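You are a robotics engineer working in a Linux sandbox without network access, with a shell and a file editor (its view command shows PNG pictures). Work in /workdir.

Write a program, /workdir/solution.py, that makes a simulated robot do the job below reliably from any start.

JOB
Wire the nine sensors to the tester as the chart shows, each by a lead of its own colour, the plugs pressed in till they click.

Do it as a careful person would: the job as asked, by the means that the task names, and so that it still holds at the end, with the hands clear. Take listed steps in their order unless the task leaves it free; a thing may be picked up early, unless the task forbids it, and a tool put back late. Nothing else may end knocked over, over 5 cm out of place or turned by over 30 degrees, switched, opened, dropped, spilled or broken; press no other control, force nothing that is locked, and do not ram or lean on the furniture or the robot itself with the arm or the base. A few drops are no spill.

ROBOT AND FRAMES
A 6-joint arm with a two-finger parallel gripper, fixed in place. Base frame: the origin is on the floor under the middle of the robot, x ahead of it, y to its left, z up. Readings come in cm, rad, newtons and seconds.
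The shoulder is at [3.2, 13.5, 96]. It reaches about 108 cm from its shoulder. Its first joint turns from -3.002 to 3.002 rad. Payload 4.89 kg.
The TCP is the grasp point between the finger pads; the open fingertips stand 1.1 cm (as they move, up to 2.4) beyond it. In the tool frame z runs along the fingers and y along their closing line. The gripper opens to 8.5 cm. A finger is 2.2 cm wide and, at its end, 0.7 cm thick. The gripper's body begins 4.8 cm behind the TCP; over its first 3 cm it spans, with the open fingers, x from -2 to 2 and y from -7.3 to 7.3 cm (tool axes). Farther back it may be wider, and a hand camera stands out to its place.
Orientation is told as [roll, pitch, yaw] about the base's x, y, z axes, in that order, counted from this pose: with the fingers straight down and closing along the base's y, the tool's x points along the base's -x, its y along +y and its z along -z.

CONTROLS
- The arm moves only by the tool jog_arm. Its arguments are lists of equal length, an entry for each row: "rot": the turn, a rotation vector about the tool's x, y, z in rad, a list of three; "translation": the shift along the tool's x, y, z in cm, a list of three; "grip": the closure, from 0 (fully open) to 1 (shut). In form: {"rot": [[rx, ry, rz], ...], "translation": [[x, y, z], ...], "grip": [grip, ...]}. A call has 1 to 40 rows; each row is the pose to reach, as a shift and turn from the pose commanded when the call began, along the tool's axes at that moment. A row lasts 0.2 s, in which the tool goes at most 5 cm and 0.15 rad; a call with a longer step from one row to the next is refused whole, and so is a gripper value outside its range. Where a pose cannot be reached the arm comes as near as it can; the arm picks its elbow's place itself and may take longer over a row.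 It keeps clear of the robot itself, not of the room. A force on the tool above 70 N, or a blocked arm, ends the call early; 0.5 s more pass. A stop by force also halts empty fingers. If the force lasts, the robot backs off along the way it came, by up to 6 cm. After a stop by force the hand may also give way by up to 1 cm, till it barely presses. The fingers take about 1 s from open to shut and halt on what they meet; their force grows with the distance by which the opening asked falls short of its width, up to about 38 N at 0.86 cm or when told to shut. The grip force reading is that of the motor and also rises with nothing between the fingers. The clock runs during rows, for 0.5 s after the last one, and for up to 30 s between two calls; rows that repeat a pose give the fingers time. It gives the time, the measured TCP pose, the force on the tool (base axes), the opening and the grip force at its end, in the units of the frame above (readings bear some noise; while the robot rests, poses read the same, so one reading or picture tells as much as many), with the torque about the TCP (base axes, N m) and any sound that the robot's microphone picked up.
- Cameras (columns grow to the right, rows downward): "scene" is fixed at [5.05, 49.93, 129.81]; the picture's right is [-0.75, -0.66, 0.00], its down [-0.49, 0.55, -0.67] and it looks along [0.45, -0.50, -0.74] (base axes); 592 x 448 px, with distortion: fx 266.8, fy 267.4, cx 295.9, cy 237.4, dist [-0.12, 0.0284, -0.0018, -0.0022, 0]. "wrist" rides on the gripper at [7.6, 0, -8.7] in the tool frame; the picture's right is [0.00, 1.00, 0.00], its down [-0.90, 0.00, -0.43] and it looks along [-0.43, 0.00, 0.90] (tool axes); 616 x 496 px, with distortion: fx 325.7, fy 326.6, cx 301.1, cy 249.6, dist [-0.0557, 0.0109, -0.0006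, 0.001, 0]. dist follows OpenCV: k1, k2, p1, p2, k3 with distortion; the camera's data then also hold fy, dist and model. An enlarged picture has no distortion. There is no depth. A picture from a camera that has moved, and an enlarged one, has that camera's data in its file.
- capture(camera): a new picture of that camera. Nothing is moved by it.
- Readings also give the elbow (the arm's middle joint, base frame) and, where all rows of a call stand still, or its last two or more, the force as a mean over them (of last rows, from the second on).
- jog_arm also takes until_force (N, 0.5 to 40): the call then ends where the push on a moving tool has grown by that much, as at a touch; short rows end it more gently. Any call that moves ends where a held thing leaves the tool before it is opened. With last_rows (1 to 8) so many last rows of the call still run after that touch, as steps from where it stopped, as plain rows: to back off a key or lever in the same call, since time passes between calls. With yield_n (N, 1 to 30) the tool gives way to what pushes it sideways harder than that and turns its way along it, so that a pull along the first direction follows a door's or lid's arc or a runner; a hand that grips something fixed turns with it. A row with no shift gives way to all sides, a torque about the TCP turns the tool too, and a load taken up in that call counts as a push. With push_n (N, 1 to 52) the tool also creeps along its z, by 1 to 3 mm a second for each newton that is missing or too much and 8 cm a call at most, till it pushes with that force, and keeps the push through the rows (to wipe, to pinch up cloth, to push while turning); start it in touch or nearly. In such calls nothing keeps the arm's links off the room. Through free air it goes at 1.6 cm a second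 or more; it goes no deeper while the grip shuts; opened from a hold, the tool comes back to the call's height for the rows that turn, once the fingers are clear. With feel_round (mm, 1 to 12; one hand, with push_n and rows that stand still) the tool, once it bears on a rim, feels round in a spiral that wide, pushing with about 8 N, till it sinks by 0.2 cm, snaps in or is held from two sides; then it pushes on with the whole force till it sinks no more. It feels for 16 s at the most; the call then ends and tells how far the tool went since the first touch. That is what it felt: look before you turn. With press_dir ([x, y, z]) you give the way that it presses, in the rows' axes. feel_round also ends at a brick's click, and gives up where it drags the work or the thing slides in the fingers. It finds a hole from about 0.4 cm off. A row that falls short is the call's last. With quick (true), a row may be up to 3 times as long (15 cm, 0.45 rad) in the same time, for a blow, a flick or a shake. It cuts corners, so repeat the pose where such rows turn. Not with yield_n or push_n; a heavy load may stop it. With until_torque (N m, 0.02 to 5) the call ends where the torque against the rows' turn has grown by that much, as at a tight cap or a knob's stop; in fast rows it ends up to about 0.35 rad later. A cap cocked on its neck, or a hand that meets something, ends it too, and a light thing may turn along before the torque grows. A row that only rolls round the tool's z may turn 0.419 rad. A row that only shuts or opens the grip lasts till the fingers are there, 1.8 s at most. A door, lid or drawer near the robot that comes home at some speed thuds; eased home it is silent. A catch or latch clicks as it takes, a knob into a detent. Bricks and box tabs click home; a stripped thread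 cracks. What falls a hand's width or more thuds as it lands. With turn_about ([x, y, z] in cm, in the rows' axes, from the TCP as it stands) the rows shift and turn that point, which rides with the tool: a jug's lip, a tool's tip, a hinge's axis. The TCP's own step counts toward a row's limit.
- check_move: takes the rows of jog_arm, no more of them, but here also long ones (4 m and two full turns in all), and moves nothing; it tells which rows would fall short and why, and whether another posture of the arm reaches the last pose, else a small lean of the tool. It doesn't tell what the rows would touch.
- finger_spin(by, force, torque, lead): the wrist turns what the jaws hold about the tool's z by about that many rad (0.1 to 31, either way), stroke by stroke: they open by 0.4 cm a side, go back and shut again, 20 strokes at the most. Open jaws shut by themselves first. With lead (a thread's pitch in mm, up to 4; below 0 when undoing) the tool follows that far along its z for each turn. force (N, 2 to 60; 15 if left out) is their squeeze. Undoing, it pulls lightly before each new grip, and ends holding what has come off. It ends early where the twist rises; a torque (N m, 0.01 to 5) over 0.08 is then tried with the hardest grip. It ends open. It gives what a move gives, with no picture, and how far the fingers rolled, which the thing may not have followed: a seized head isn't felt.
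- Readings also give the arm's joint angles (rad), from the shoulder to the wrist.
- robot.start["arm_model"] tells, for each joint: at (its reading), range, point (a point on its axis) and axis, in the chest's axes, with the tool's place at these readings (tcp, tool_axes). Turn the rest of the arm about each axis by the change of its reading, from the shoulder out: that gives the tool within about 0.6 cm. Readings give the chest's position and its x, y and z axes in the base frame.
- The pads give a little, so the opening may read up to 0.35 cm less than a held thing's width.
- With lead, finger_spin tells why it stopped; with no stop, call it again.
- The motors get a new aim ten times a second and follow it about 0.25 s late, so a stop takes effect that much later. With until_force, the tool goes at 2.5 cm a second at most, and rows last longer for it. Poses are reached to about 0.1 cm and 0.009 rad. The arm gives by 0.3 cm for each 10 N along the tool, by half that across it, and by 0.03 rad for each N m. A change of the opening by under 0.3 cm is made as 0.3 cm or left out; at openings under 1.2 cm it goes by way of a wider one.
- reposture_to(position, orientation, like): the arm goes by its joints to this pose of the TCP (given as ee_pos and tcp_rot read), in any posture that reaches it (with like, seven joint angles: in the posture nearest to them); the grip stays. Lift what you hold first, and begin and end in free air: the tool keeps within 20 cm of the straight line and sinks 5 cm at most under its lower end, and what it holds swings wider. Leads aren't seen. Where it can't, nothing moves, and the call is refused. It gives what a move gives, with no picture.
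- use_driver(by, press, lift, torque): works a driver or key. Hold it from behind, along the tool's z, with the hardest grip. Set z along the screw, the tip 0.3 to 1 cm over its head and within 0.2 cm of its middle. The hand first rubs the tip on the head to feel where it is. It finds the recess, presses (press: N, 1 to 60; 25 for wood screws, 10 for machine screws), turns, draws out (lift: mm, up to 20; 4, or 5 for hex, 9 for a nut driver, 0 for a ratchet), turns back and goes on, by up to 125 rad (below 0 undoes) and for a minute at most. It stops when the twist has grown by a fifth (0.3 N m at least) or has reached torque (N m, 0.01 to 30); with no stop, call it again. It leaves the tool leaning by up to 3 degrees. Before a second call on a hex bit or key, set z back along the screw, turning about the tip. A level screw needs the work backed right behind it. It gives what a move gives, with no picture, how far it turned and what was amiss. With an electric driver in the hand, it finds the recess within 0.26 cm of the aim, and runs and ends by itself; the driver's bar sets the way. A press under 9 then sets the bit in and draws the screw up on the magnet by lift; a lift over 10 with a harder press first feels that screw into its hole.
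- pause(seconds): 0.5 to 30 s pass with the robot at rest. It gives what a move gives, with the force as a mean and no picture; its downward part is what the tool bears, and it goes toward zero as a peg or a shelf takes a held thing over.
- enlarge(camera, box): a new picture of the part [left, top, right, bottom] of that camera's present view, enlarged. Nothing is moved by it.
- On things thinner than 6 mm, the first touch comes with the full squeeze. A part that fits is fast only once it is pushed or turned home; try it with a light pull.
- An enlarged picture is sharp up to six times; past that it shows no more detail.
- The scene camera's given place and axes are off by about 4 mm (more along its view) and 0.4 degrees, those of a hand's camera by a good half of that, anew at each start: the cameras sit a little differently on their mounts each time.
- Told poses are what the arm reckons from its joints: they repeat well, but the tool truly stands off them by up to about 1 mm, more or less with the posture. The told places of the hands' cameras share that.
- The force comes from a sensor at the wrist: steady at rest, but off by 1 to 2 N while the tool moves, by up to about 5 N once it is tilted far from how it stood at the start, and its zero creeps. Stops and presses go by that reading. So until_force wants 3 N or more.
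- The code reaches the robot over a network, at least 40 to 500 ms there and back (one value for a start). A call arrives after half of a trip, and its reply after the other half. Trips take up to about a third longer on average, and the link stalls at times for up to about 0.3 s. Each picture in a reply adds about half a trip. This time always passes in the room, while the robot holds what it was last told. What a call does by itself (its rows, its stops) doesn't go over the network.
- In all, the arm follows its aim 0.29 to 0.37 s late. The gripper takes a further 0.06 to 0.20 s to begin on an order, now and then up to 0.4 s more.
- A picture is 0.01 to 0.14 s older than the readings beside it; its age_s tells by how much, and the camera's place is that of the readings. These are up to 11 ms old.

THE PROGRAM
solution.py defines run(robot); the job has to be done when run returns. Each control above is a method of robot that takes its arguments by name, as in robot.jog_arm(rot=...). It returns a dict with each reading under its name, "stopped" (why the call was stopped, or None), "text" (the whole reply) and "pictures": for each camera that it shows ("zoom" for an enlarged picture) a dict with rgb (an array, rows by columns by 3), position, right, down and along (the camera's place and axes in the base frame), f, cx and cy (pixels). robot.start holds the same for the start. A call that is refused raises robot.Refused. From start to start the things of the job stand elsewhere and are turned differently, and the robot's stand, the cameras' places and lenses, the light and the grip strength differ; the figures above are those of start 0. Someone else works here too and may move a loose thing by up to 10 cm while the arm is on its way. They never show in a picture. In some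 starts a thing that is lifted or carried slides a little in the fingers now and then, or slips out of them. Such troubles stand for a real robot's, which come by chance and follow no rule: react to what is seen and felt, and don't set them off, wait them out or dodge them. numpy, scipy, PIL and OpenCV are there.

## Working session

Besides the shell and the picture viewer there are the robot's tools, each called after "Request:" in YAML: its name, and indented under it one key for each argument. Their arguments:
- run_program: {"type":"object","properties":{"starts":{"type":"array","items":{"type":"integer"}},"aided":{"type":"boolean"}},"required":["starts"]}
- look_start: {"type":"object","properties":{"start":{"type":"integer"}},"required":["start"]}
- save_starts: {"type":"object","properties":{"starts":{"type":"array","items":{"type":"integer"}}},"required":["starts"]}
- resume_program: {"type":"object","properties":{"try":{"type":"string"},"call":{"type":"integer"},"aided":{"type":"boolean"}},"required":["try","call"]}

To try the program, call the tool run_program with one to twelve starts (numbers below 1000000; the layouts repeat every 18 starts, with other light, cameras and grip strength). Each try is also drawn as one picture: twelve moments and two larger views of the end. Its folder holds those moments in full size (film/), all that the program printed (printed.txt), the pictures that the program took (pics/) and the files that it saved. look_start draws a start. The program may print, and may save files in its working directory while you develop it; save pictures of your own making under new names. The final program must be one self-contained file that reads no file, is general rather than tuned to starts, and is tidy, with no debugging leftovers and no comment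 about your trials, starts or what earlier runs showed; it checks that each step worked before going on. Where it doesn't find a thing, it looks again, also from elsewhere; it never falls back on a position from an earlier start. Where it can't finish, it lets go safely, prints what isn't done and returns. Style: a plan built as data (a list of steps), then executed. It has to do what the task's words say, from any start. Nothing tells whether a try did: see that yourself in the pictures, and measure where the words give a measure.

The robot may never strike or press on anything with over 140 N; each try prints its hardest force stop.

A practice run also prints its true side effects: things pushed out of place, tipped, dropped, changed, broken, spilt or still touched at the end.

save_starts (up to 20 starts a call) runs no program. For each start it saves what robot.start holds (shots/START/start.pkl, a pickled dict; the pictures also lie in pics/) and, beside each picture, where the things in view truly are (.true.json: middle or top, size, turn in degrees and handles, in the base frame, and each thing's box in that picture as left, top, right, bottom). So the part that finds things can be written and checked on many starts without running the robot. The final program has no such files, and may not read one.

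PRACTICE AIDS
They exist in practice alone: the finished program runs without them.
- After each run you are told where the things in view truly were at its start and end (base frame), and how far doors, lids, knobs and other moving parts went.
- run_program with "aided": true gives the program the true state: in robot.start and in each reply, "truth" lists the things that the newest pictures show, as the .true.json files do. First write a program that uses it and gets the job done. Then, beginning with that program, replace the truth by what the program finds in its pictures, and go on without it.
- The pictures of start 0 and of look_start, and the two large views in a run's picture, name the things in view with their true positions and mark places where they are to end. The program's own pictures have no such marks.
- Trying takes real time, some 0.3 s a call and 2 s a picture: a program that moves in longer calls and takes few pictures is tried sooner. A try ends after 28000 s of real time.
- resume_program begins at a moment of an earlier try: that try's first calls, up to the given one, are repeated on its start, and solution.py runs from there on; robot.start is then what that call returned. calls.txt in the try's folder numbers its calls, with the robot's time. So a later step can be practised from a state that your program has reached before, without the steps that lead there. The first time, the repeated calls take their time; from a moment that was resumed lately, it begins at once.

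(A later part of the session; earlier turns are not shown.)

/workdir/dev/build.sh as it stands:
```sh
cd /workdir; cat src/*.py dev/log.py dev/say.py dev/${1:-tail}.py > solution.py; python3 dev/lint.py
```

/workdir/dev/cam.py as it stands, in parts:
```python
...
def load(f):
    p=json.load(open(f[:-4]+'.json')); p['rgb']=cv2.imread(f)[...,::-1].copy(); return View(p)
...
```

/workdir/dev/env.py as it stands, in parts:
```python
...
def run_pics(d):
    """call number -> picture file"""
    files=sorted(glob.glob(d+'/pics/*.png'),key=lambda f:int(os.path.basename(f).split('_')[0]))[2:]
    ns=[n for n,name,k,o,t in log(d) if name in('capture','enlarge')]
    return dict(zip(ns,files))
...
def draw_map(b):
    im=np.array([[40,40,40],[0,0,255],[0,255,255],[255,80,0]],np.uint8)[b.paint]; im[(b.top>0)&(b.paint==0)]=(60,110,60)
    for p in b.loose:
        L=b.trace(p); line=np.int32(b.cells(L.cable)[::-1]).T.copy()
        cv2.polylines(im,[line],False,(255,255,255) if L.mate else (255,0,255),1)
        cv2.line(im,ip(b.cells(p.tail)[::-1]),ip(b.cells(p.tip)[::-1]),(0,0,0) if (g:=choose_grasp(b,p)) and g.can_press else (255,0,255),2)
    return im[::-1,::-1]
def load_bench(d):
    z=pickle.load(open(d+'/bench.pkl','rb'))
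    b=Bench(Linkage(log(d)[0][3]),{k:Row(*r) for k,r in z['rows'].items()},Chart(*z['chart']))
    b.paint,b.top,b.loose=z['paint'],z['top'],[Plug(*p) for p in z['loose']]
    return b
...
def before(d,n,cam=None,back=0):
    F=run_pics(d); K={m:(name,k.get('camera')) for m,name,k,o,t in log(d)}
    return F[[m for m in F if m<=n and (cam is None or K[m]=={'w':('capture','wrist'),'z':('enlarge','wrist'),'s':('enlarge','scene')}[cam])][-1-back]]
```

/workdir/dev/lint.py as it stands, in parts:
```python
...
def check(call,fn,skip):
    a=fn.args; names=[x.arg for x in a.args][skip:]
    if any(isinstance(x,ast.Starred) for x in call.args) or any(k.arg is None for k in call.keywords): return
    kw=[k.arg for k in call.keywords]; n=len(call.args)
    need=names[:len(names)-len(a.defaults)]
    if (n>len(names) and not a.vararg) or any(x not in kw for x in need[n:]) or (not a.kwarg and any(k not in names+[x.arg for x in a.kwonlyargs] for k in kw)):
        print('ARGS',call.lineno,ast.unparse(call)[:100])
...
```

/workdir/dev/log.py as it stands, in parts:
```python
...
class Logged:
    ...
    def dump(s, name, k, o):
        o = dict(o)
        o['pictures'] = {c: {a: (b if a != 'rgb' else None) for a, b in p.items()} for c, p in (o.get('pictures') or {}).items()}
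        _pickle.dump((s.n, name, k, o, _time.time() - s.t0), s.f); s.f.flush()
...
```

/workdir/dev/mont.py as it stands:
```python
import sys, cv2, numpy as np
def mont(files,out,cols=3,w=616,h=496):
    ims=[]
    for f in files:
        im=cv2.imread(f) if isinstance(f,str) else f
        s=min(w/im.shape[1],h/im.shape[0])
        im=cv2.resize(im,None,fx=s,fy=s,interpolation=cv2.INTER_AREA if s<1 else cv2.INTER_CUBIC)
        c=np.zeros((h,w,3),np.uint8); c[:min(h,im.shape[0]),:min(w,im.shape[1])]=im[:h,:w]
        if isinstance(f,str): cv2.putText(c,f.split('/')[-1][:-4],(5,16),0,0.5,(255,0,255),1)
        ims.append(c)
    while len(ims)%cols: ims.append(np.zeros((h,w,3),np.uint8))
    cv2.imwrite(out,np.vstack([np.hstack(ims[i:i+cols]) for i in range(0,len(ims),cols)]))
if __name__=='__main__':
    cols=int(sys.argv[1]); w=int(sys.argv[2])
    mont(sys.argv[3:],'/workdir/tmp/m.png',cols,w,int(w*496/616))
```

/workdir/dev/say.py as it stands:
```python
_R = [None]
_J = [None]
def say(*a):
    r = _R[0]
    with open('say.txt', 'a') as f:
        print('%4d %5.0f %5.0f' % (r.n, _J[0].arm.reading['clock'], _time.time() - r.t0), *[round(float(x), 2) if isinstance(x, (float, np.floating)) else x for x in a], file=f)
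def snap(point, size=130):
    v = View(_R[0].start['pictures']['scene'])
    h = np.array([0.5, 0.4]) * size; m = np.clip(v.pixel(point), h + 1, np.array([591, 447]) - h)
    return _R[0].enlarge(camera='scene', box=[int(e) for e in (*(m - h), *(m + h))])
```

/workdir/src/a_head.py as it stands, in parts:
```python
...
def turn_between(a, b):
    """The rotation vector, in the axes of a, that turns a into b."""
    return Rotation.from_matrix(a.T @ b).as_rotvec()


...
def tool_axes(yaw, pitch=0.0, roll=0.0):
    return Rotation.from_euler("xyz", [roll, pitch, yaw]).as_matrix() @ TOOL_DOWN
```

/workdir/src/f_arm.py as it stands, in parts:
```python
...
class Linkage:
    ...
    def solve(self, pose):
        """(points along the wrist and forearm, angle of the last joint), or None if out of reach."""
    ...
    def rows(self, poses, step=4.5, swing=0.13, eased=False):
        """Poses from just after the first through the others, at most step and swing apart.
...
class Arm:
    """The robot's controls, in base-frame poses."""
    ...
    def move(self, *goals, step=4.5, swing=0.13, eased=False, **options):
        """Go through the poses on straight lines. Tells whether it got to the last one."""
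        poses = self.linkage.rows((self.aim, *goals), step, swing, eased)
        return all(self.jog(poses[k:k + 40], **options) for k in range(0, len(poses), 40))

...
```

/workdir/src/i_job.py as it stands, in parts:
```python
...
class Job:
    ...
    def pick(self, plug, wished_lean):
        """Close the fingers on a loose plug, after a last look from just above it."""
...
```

```bash
cd /workdir && cat > tmp/m1.py <<'E'
exec(open('/workdir/dev/env.py').read())
ims=[]
for k in (9,10,16,17):
    b=load_bench(f'runs/012_start{k}')
    im=draw_map(b)
    ims.append(np.ascontiguousarray(im))
out=np.vstack([np.hstack(ims[:2]),np.hstack(ims[2:])])
cv2.imwrite('tmp/m.png',out); print(out.shape)
E
python3 tmp/m1.py
```

```text
(934, 1760, 3)
```

View /workdir/tmp/m.png

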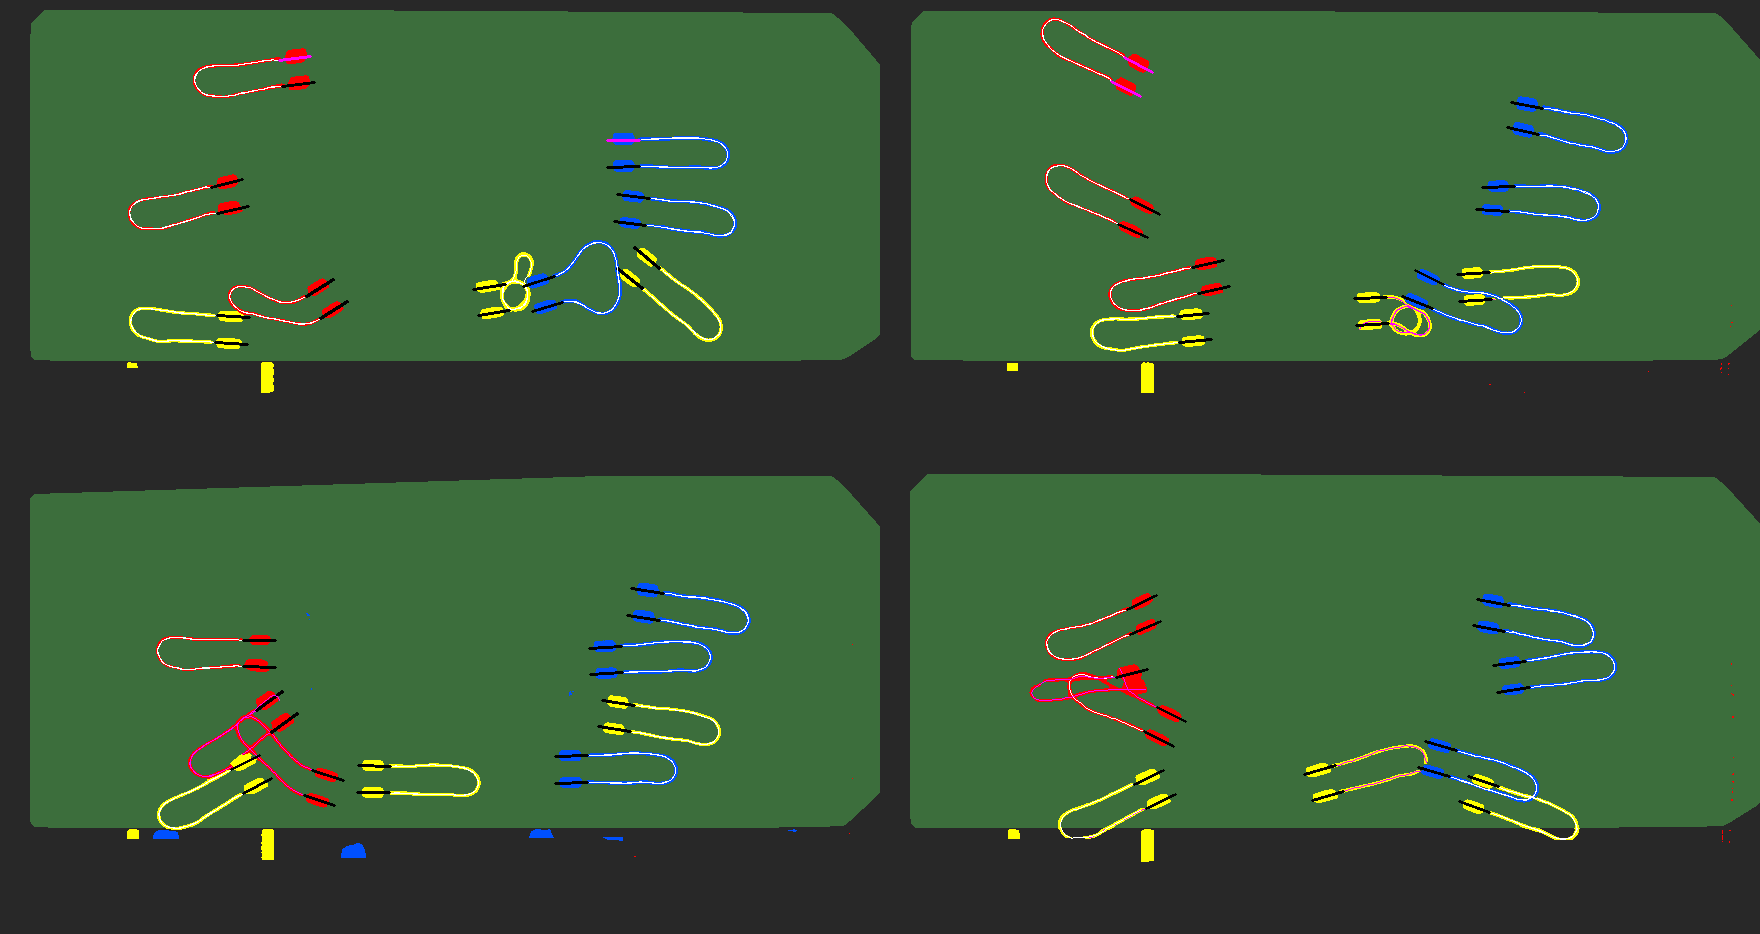

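```bash
cd /workdir && cat > tmp/m2.py <<'E'
exec(open('/workdir/dev/env.py').read())
R=lambda k:f'runs/013_start{k}'
F=run_pics(R(17))
fs=[F[n] for n in sorted(F)[:9]]
mont([fs[0],fs[4],fs[5],fs[6],fs[7],fs[8]],'tmp/m2.png',3)
E
python3 tmp/m2.py
```

```text
(no output)
```

View /workdir/tmp/m2.png

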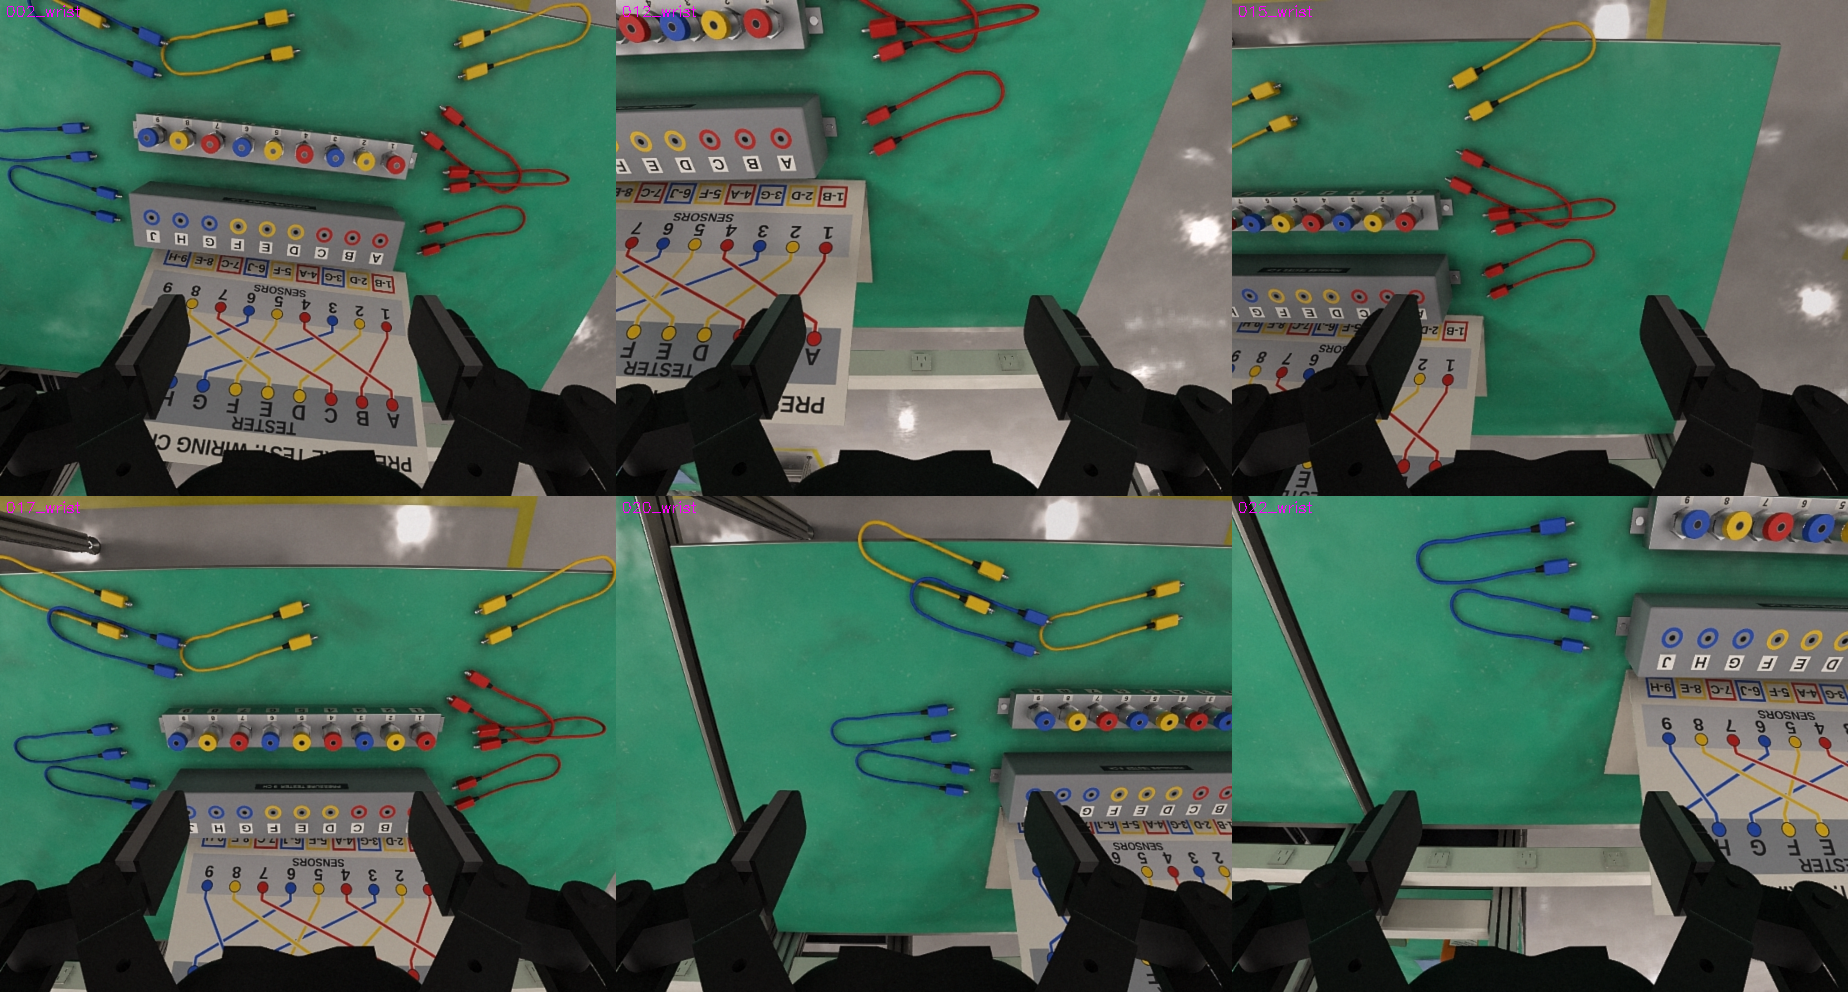

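```bash
cd /workdir && cat > tmp/m2.py <<'E'
exec(open('/workdir/dev/env.py').read())
R=lambda k:f'runs/013_start{k}'
d=R(17)
fs=[before(d,23,'w'),before(d,46,'s'),before(d,45,'w'),before(d,87,'w'),before(d,198,'w'),before(d,204,'w'),before(d,224,'w'),before(d,266,'w'),before(d,319,'w')]
mont(fs,'tmp/m2.png',3)
fs=[before(d,325,'w'),before(d,347,'w'),before(d,391,'w'),before(d,459,'w'),before(d,533,'w'),before(d,560,'w'),before(d,600,'w'),before(d,669,'w'),before(d,721,'w')]
mont(fs,'tmp/m3.png',3)
E
python3 tmp/m2.py
```

```text
(no output)
```

View /workdir/tmp/m2.png

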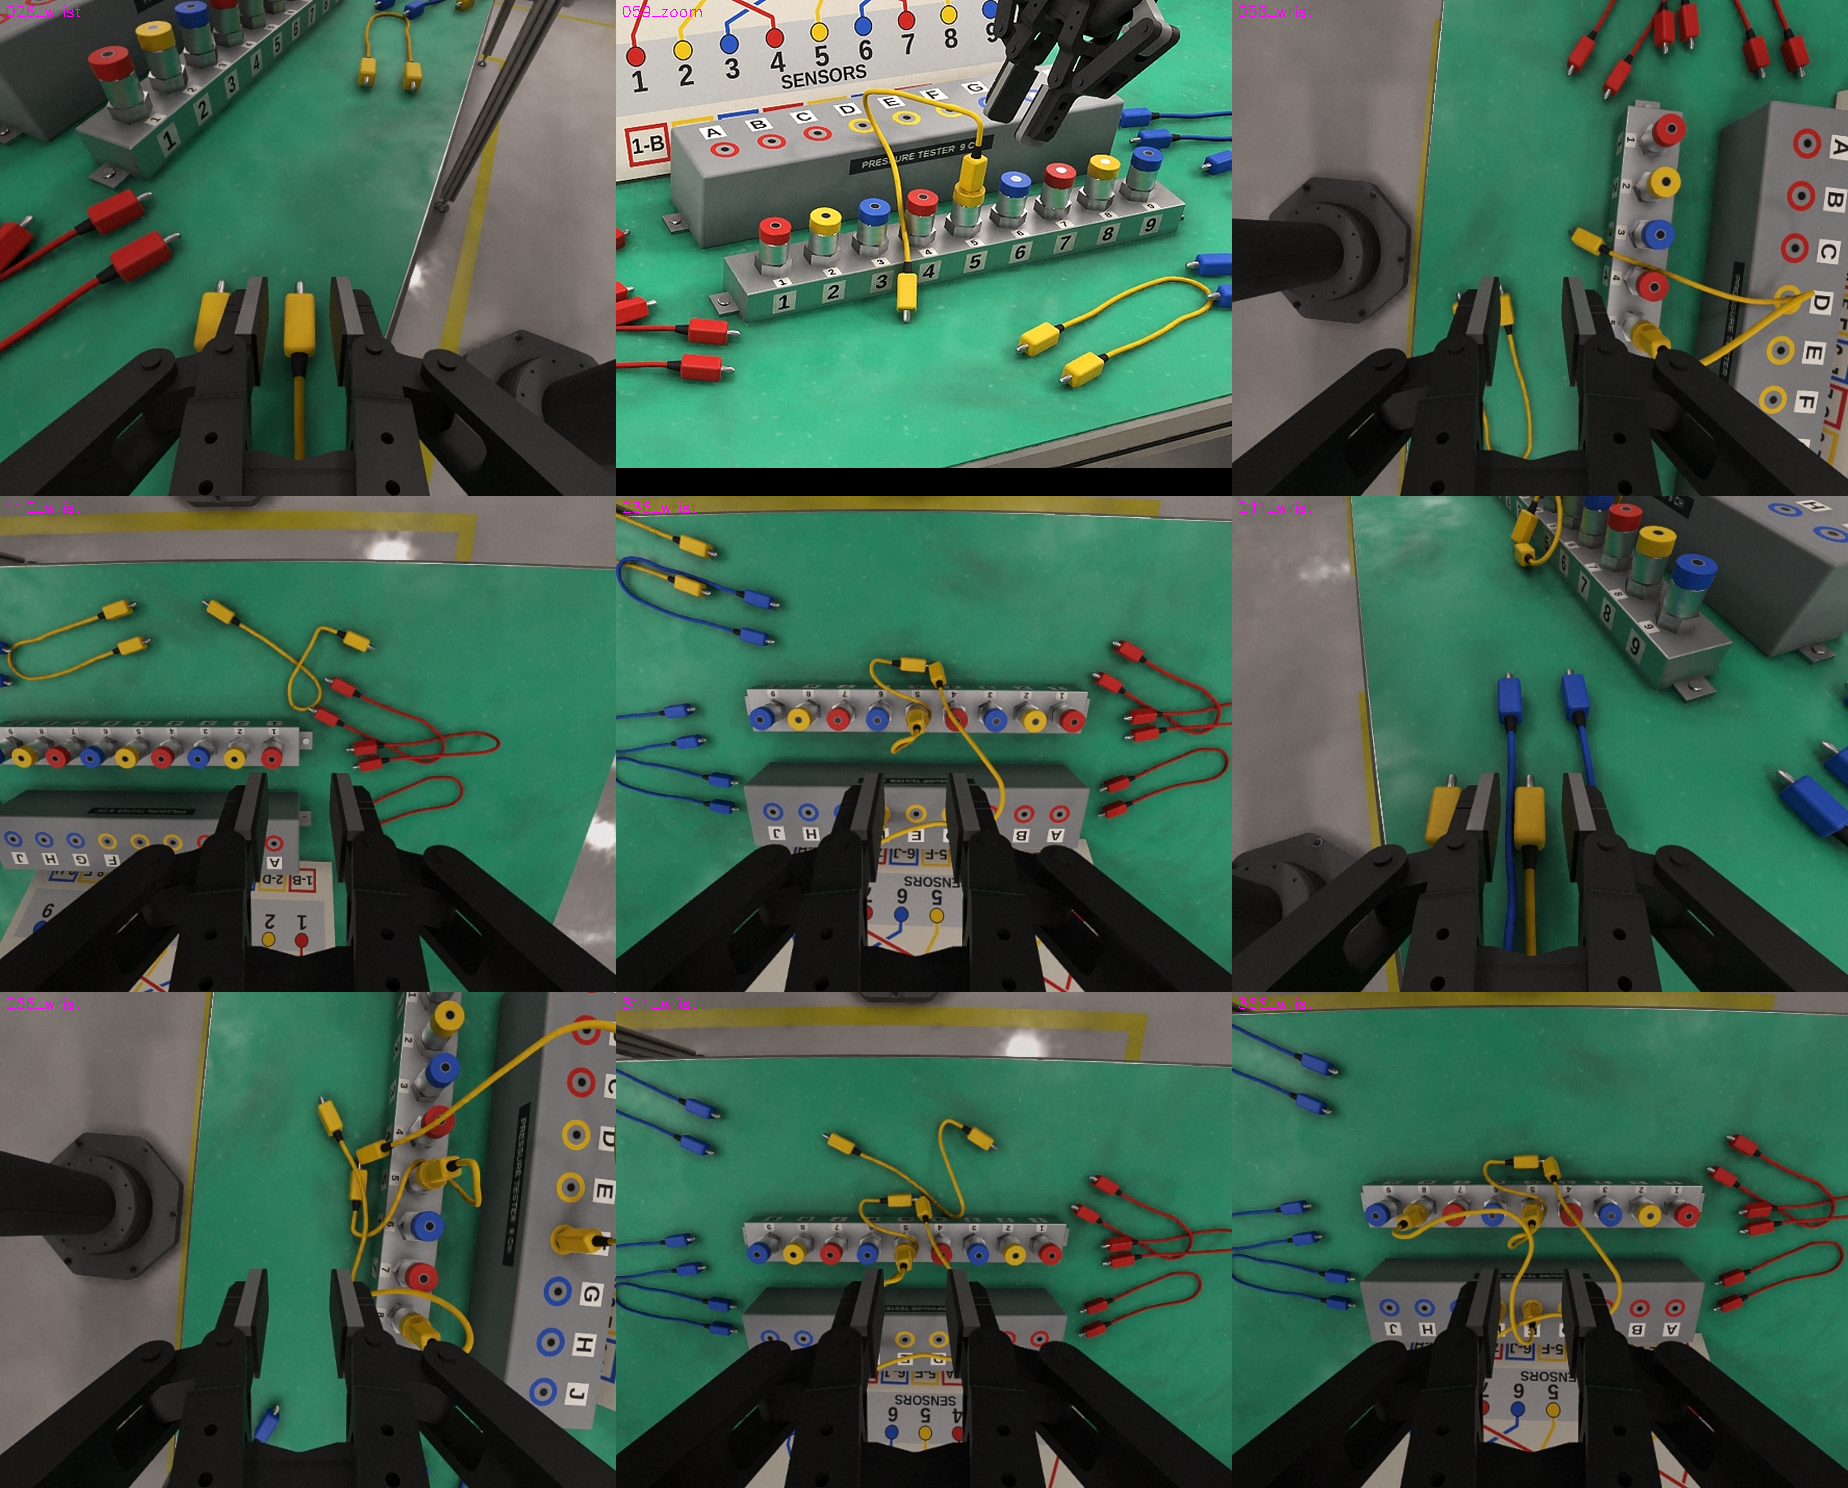

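View /workdir/tmp/m3.png

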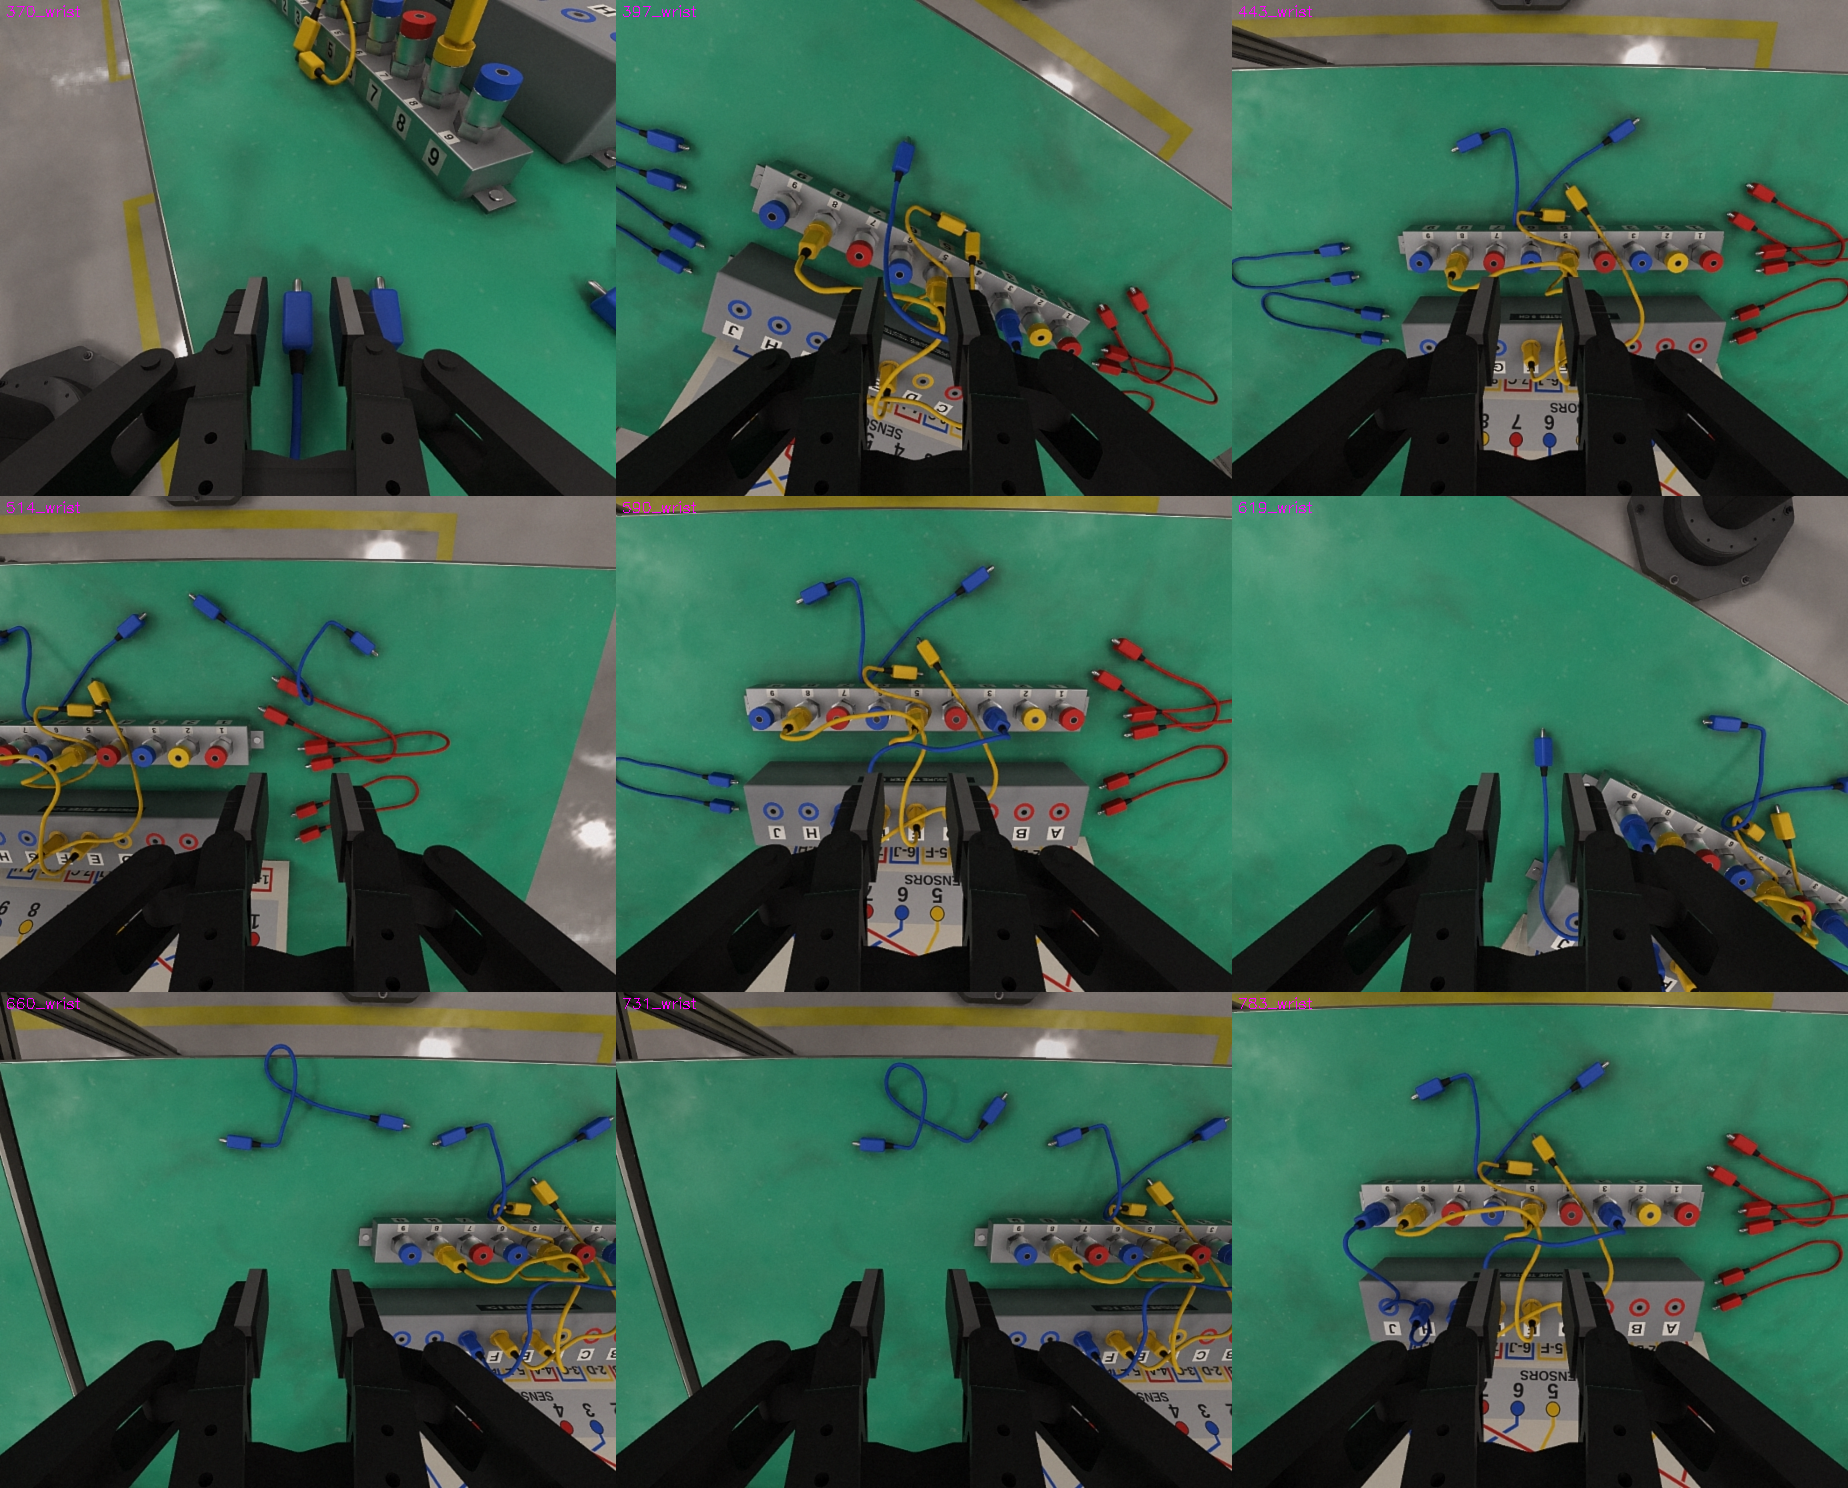

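```bash
cd /workdir && cat > tmp/m2.py <<'E'
exec(open('/workdir/dev/env.py').read())
R=lambda k:f'runs/013_start{k}'
d=R(10)
fs=[before(d,198,'w'),before(d,203,'w'),before(d,219,'s'),before(d,226,'w'),before(d,235,'s'),before(d,269,'w'),before(d,291,'s'),before(d,297,'w'),before(d,340,'w')]
mont(fs,'tmp/m2.png',3)
E
python3 tmp/m2.py
```

```text
(no output)
```

View /workdir/tmp/m2.png

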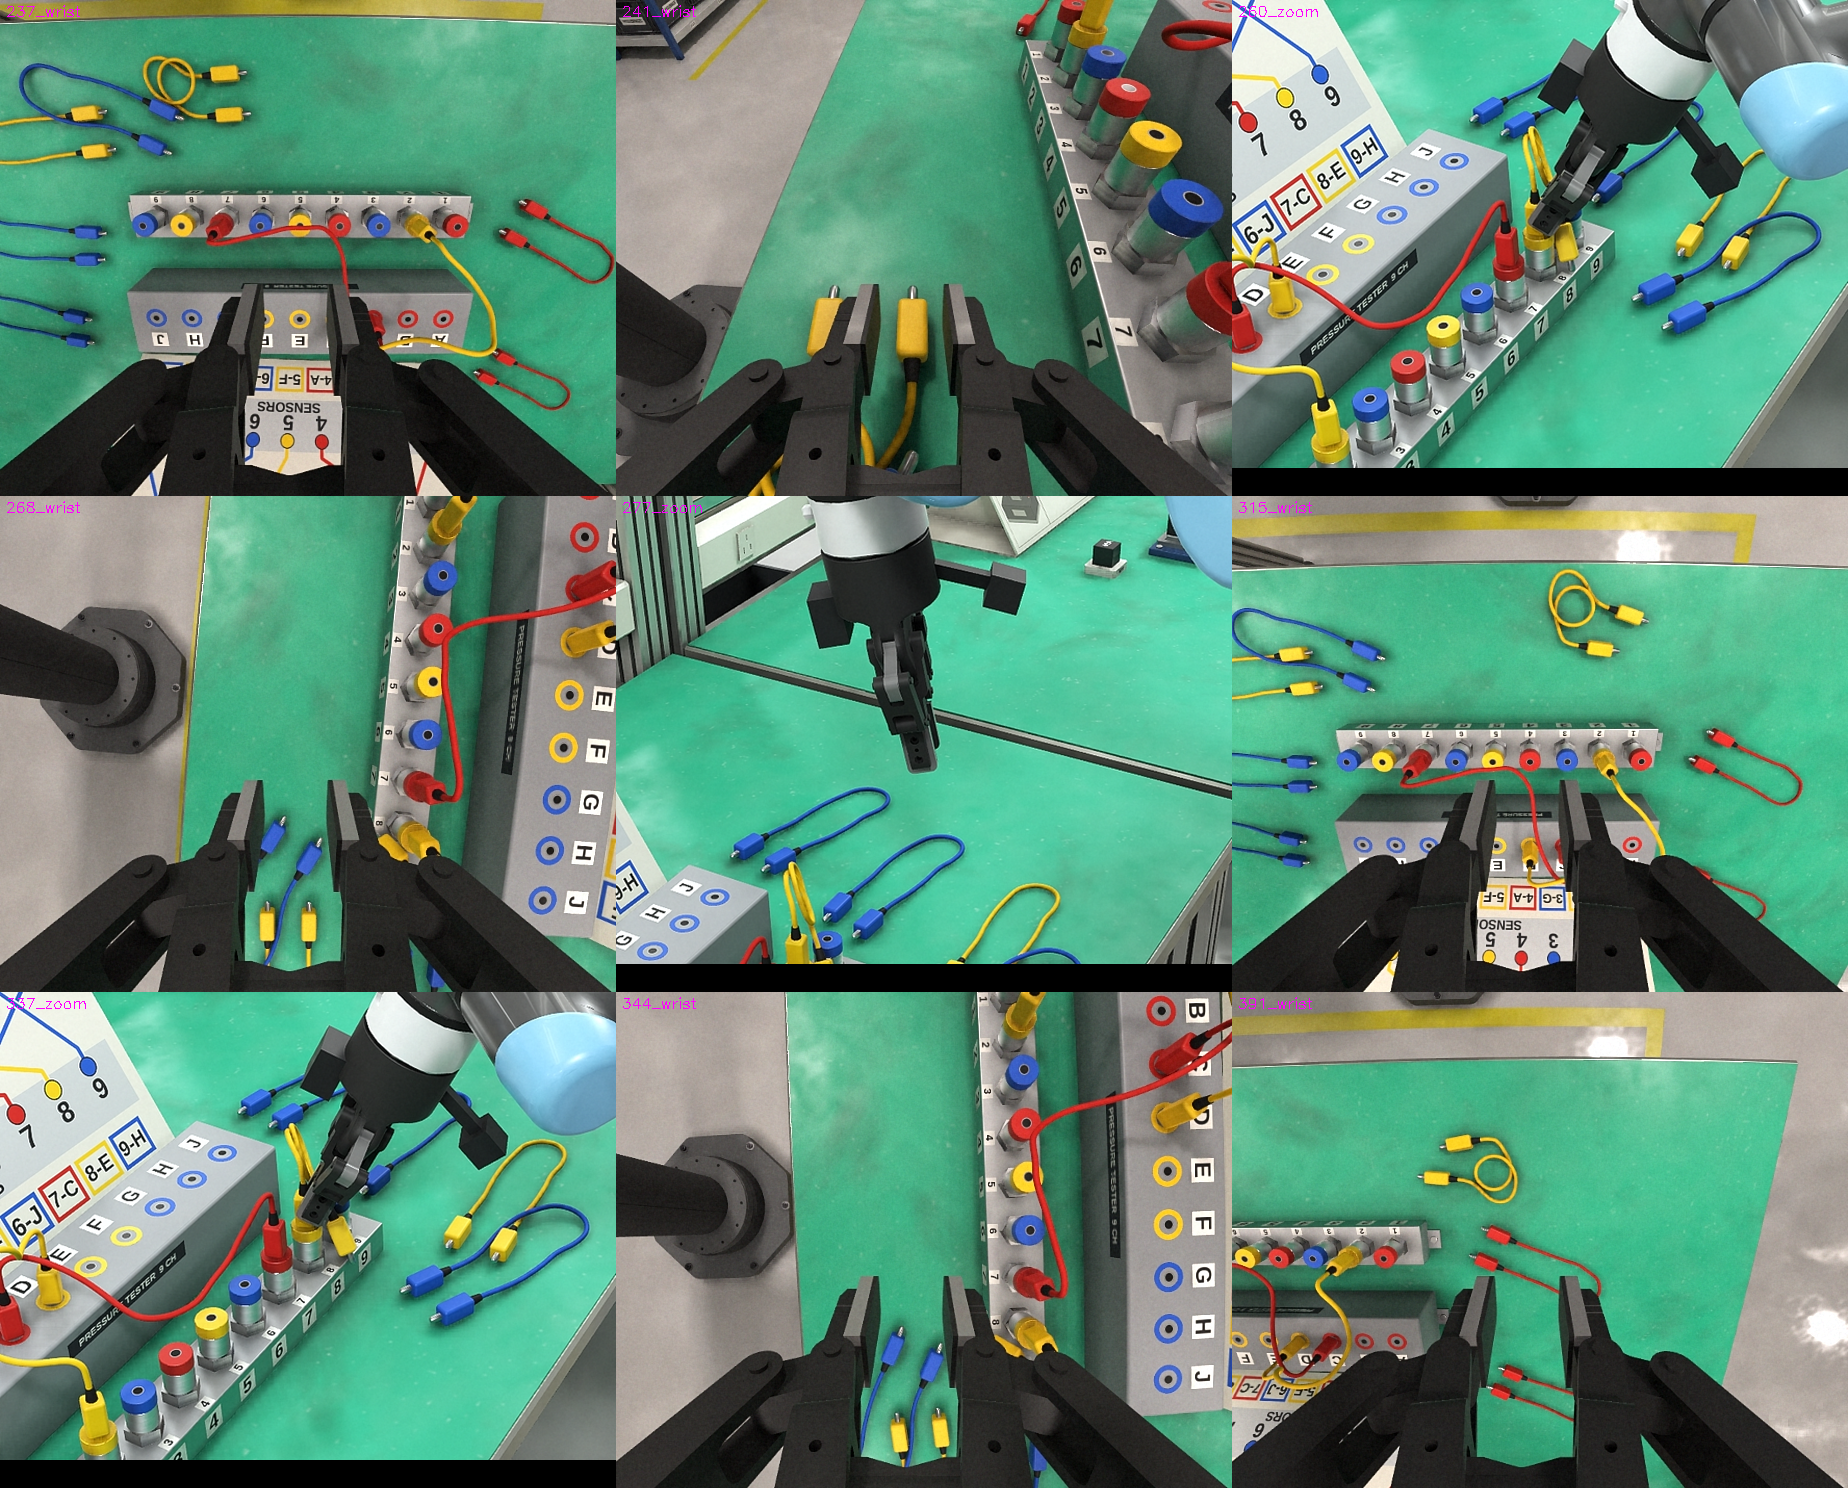

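```bash
cd /workdir
cat dev/log.py; cat > dev/tail_check.py <<'E'
def run(robot):
    import pickle
    arm = Arm(robot)
    rng = np.random.default_rng(int(robot.start['ee_pos'][0] * 100))
    arm.move((np.array([60., 10, 110]), tool_axes(0)))
    out = []
    while len(out) < 500:
        p = np.array([rng.uniform(42, 75), rng.uniform(-45, 65), rng.uniform(76, 100)])
        pose = p, tool_axes(rng.uniform(-np.pi, np.pi), rng.choice([1.05, 1.05, 0.9, 0.8, 0.5, 0.3, 0, -0.5, -0.8]), 0)
        if not arm.linkage.solve(pose): continue
        poses = arm.linkage.rows([arm.aim, pose], 4, 0.12)
        if len(poses) > 40 or not all(arm.linkage.solve(q) for q in poses): continue
        position, axes = arm.aim
        r = robot.check_move(rot=[turn_between(axes, r).tolist() for _, r in poses], translation=[((p - position) @ axes).tolist() for p, _ in poses], grip=[0.7] * len(poses))
        out.append((poses, {k: v for k, v in r.items() if k not in ('pictures', 'truth')}))
    pickle.dump(({k: v for k, v in robot.start.items() if k not in ('pictures', 'truth')}, out), open('check.pkl', 'wb'))
E
sh dev/build.sh tail_check
```

```text
import pickle as _pickle, time as _time
np.set_printoptions(precision=2, suppress=True, linewidth=200)
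class Logged:
    def __init__(s, robot):
        s.r = robot; s.start = robot.start; s.Refused = robot.Refused; s.n = 0
        s.f = open('log.pkl', 'wb'); s.t0 = _time.time(); s.dump('start', {}, robot.start)
    def dump(s, name, k, o):
        o = dict(o)
        o['pictures'] = {c: {a: (b if a != 'rgb' else None) for a, b in p.items()} for c, p in (o.get('pictures') or {}).items()}
        _pickle.dump((s.n, name, k, o, _time.time() - s.t0), s.f); s.f.flush()
    def __getattr__(s, name):
        def call(**k):
            o = getattr(s.r, name)(**k); s.n += 1; s.dump(name, k, o); return o
        return call
```

Request:
run_program:
  starts: [0,1]
  aided: true

```text
start 0: the program ran to its end; ended at 88 s after 501 calls; force stops 0; side effects: none; picture: runs/014_start0/film.png
truly, at the start (base frame, cm): red lead middle [71.4, 18.1, 74.3]; red plug middle [65.7, 10.6, 74.7], turned -117.0 degrees; red plug middle [69.3, 8.9, 74.7], turned -80.0 degrees; yellow lead middle [64.3, 27.4, 74.3]; yellow plug middle [62.3, 18.1, 74.7], turned -91.0 degrees; yellow plug middle [66.3, 18.2, 74.7], turned -55.0 degrees; blue lead middle [65.9, -49.2, 74.3]; red lead middle [82.9, 28.1, 74.3]; red plug middle [78.3, 19.9, 74.7], turned -134.0 degrees; red plug middle [82.1, 18.7, 74.7], turned 93.0 degrees; yellow lead middle [66.4, -12.2, 74.3]; yellow plug middle [61.3, -4.2, 74.7], turned -66.0 degrees; yellow plug middle [65.0, -2.8, 74.7], turned -1.0 degrees; red lead middle [89.2, 28.9, 74.3]; red plug middle [86.6, 19.8, 74.7], turned 45.0 degrees; red plug middle [90.6, 19.6, 74.7], turned -62.0 degrees
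truly, at the end (base frame, cm): red lead middle [71.4, 18.1, 74.3]; red plug middle [65.7, 10.6, 74.7], turned -117.0 degrees; red plug middle [69.3, 8.9, 74.7], turned -80.0 degrees; yellow lead middle [64.3, 27.4, 74.3]; yellow plug middle [62.3, 18.1, 74.7], turned -91.0 degrees; yellow plug middle [66.3, 18.2, 74.7], turned -55.0 degrees; blue lead middle [65.9, -49.2, 74.3]; red lead middle [82.9, 28.1, 74.3]; red plug middle [78.3, 19.9, 74.7], turned -134.0 degrees; red plug middle [82.1, 18.7, 74.7], turned 93.0 degrees; yellow lead middle [66.4, -12.2, 74.3]; yellow plug middle [61.3, -4.2, 74.7], turned -66.0 degrees; yellow plug middle [65.0, -2.8, 74.7], turned -1.0 degrees; blue lead middle [82.0, -45.9, 74.3]; blue plug middle [76.7, -38.1, 74.7], turned -65.0 degrees; blue plug middle [80.4, -36.6, 74.7], turned 0.0 degrees

start 1: the program ran to its end; ended at 50 s after 501 calls; force stops 0; side effects: none; picture: runs/014_start1/film.png
truly, at the start (base frame, cm): red lead middle [67.2, 36.7, 74.3]; red plug middle [62.7, 28.4, 74.7], turned -119.0 degrees; red plug middle [66.5, 27.3, 74.7], turned -55.0 degrees; yellow lead middle [57.8, 30.8, 74.3]; yellow plug middle [57.2, 21.4, 74.7], turned -94.0 degrees; yellow plug middle [61.2, 22.0, 74.7], turned -30.0 degrees; blue lead middle [59.3, -28.1, 74.3]; blue plug middle [56.2, -19.5, 74.7], turned -135.0 degrees; blue plug middle [60.1, -18.5, 74.7], turned 81.0 degrees; red lead middle [73.4, 36.6, 74.3]; red plug middle [70.5, 27.7, 74.7], turned -129.0 degrees; red plug middle [74.4, 27.2, 74.7], turned 66.0 degrees; yellow lead middle [60.1, -10.8, 74.3]; yellow plug middle [58.0, -1.8, 74.7], turned -115.0 degrees; yellow plug middle [62.0, -1.4, 74.7], turned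 -89.0 degrees; blue lead middle [76.4, -39.4, 74.3]
truly, at the end (base frame, cm): red lead middle [67.2, 36.7, 74.3]; red plug middle [62.7, 28.4, 74.7], turned -119.0 degrees; red plug middle [66.5, 27.3, 74.7], turned -55.0 degrees; yellow lead middle [57.8, 30.8, 74.3]; yellow plug middle [57.2, 21.4, 74.7], turned -94.0 degrees; yellow plug middle [61.2, 22.0, 74.7], turned -30.0 degrees; blue lead middle [59.3, -28.1, 74.3]; blue plug middle [56.2, -19.5, 74.7], turned -135.0 degrees; blue plug middle [60.1, -18.5, 74.7], turned 81.0 degrees; red lead middle [73.4, 36.6, 74.3]; red plug middle [70.5, 27.7, 74.7], turned -129.0 degrees; red plug middle [74.4, 27.2, 74.7], turned 66.0 degrees; yellow lead middle [60.1, -10.8, 74.3]; yellow plug middle [58.0, -1.8, 74.7], turned -115.0 degrees; yellow plug middle [62.0, -1.4, 74.7], turned -89.0 degrees; blue lead middle [76.4, -39.4, 74.3]
```

```bash
cd /workdir && cat > tmp/c1.py <<'E'
exec(open('/workdir/dev/env.py').read())
import collections,re
C=collections.Counter()
for k in (0,1):
    st,out=pickle.load(open(f'runs/014_start{k}/check.pkl','rb'))
    for poses,r in out:
        C[re.sub(r'-?[\d.]+','#',r['text'])[:260]]+=1
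for t,n in C.most_common(12): print(n,t)
print([r for p,r in out if 'body' in r['text']][:2])
E
python3 tmp/c1.py
```

```text
954 every row is in reach
15 would fall short: row # (row #: joint # at its end (# is at the shoulder); short by # cm and # rad; another posture of the arm reaches the last pose)
9 would fall short: row #, #, # (row #: joint # at its end (# is at the shoulder); short by # cm and # rad; another posture of the arm reaches the last pose)
8 would fall short: row #, # (row #: joint # at its end (# is at the shoulder); short by # cm and # rad; another posture of the arm reaches the last pose)
5 would fall short: row # (row #: the arm would meet the robot's body; short by # cm and # rad; no clear posture reaches the last pose from here; it does with the tool turned by [#, #, #] rad about the base axes)
5 would fall short: row #, #, #, #, # (row #: joint # at its end (# is at the shoulder); short by # cm and # rad; another posture of the arm reaches the last pose)
4 would fall short: row #, #, #, # (row #: joint # at its end (# is at the shoulder); short by # cm and # rad; another posture of the arm reaches the last pose)
[{'stopped': None, 'text': "would fall short: row 17 (row 17: the arm would meet the robot's body; short by 0.6 cm and 0.052 rad; no clear posture reaches the last pose from here; it does with the tool turned by [0.017, -0.122, 0.227] rad about the base axes)", 'would fall short': "row 17 (row 17: the arm would meet the robot's body; short by 0.6 cm and 0.052 rad; no clear posture reaches the last pose from here; it does with the tool turned by [0.017, -0.122, 0.227] rad about the base axes)"}, {'stopped': None, 'text': "would fall short: row 24 (row 24: the arm would meet the robot's body; short by 1.7 cm and 0.105 rad; no clear posture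 reaches the last pose from here; it does with the tool turned by [0.105, -0.07, 0.227] rad about the base axes)", 'would fall short': "row 24 (row 24: the arm would meet the robot's body; short by 1.7 cm and 0.105 rad; no clear posture reaches the last pose from here; it does with the tool turned by [0.105, -0.07, 0.227] rad about the base axes)"}]
```

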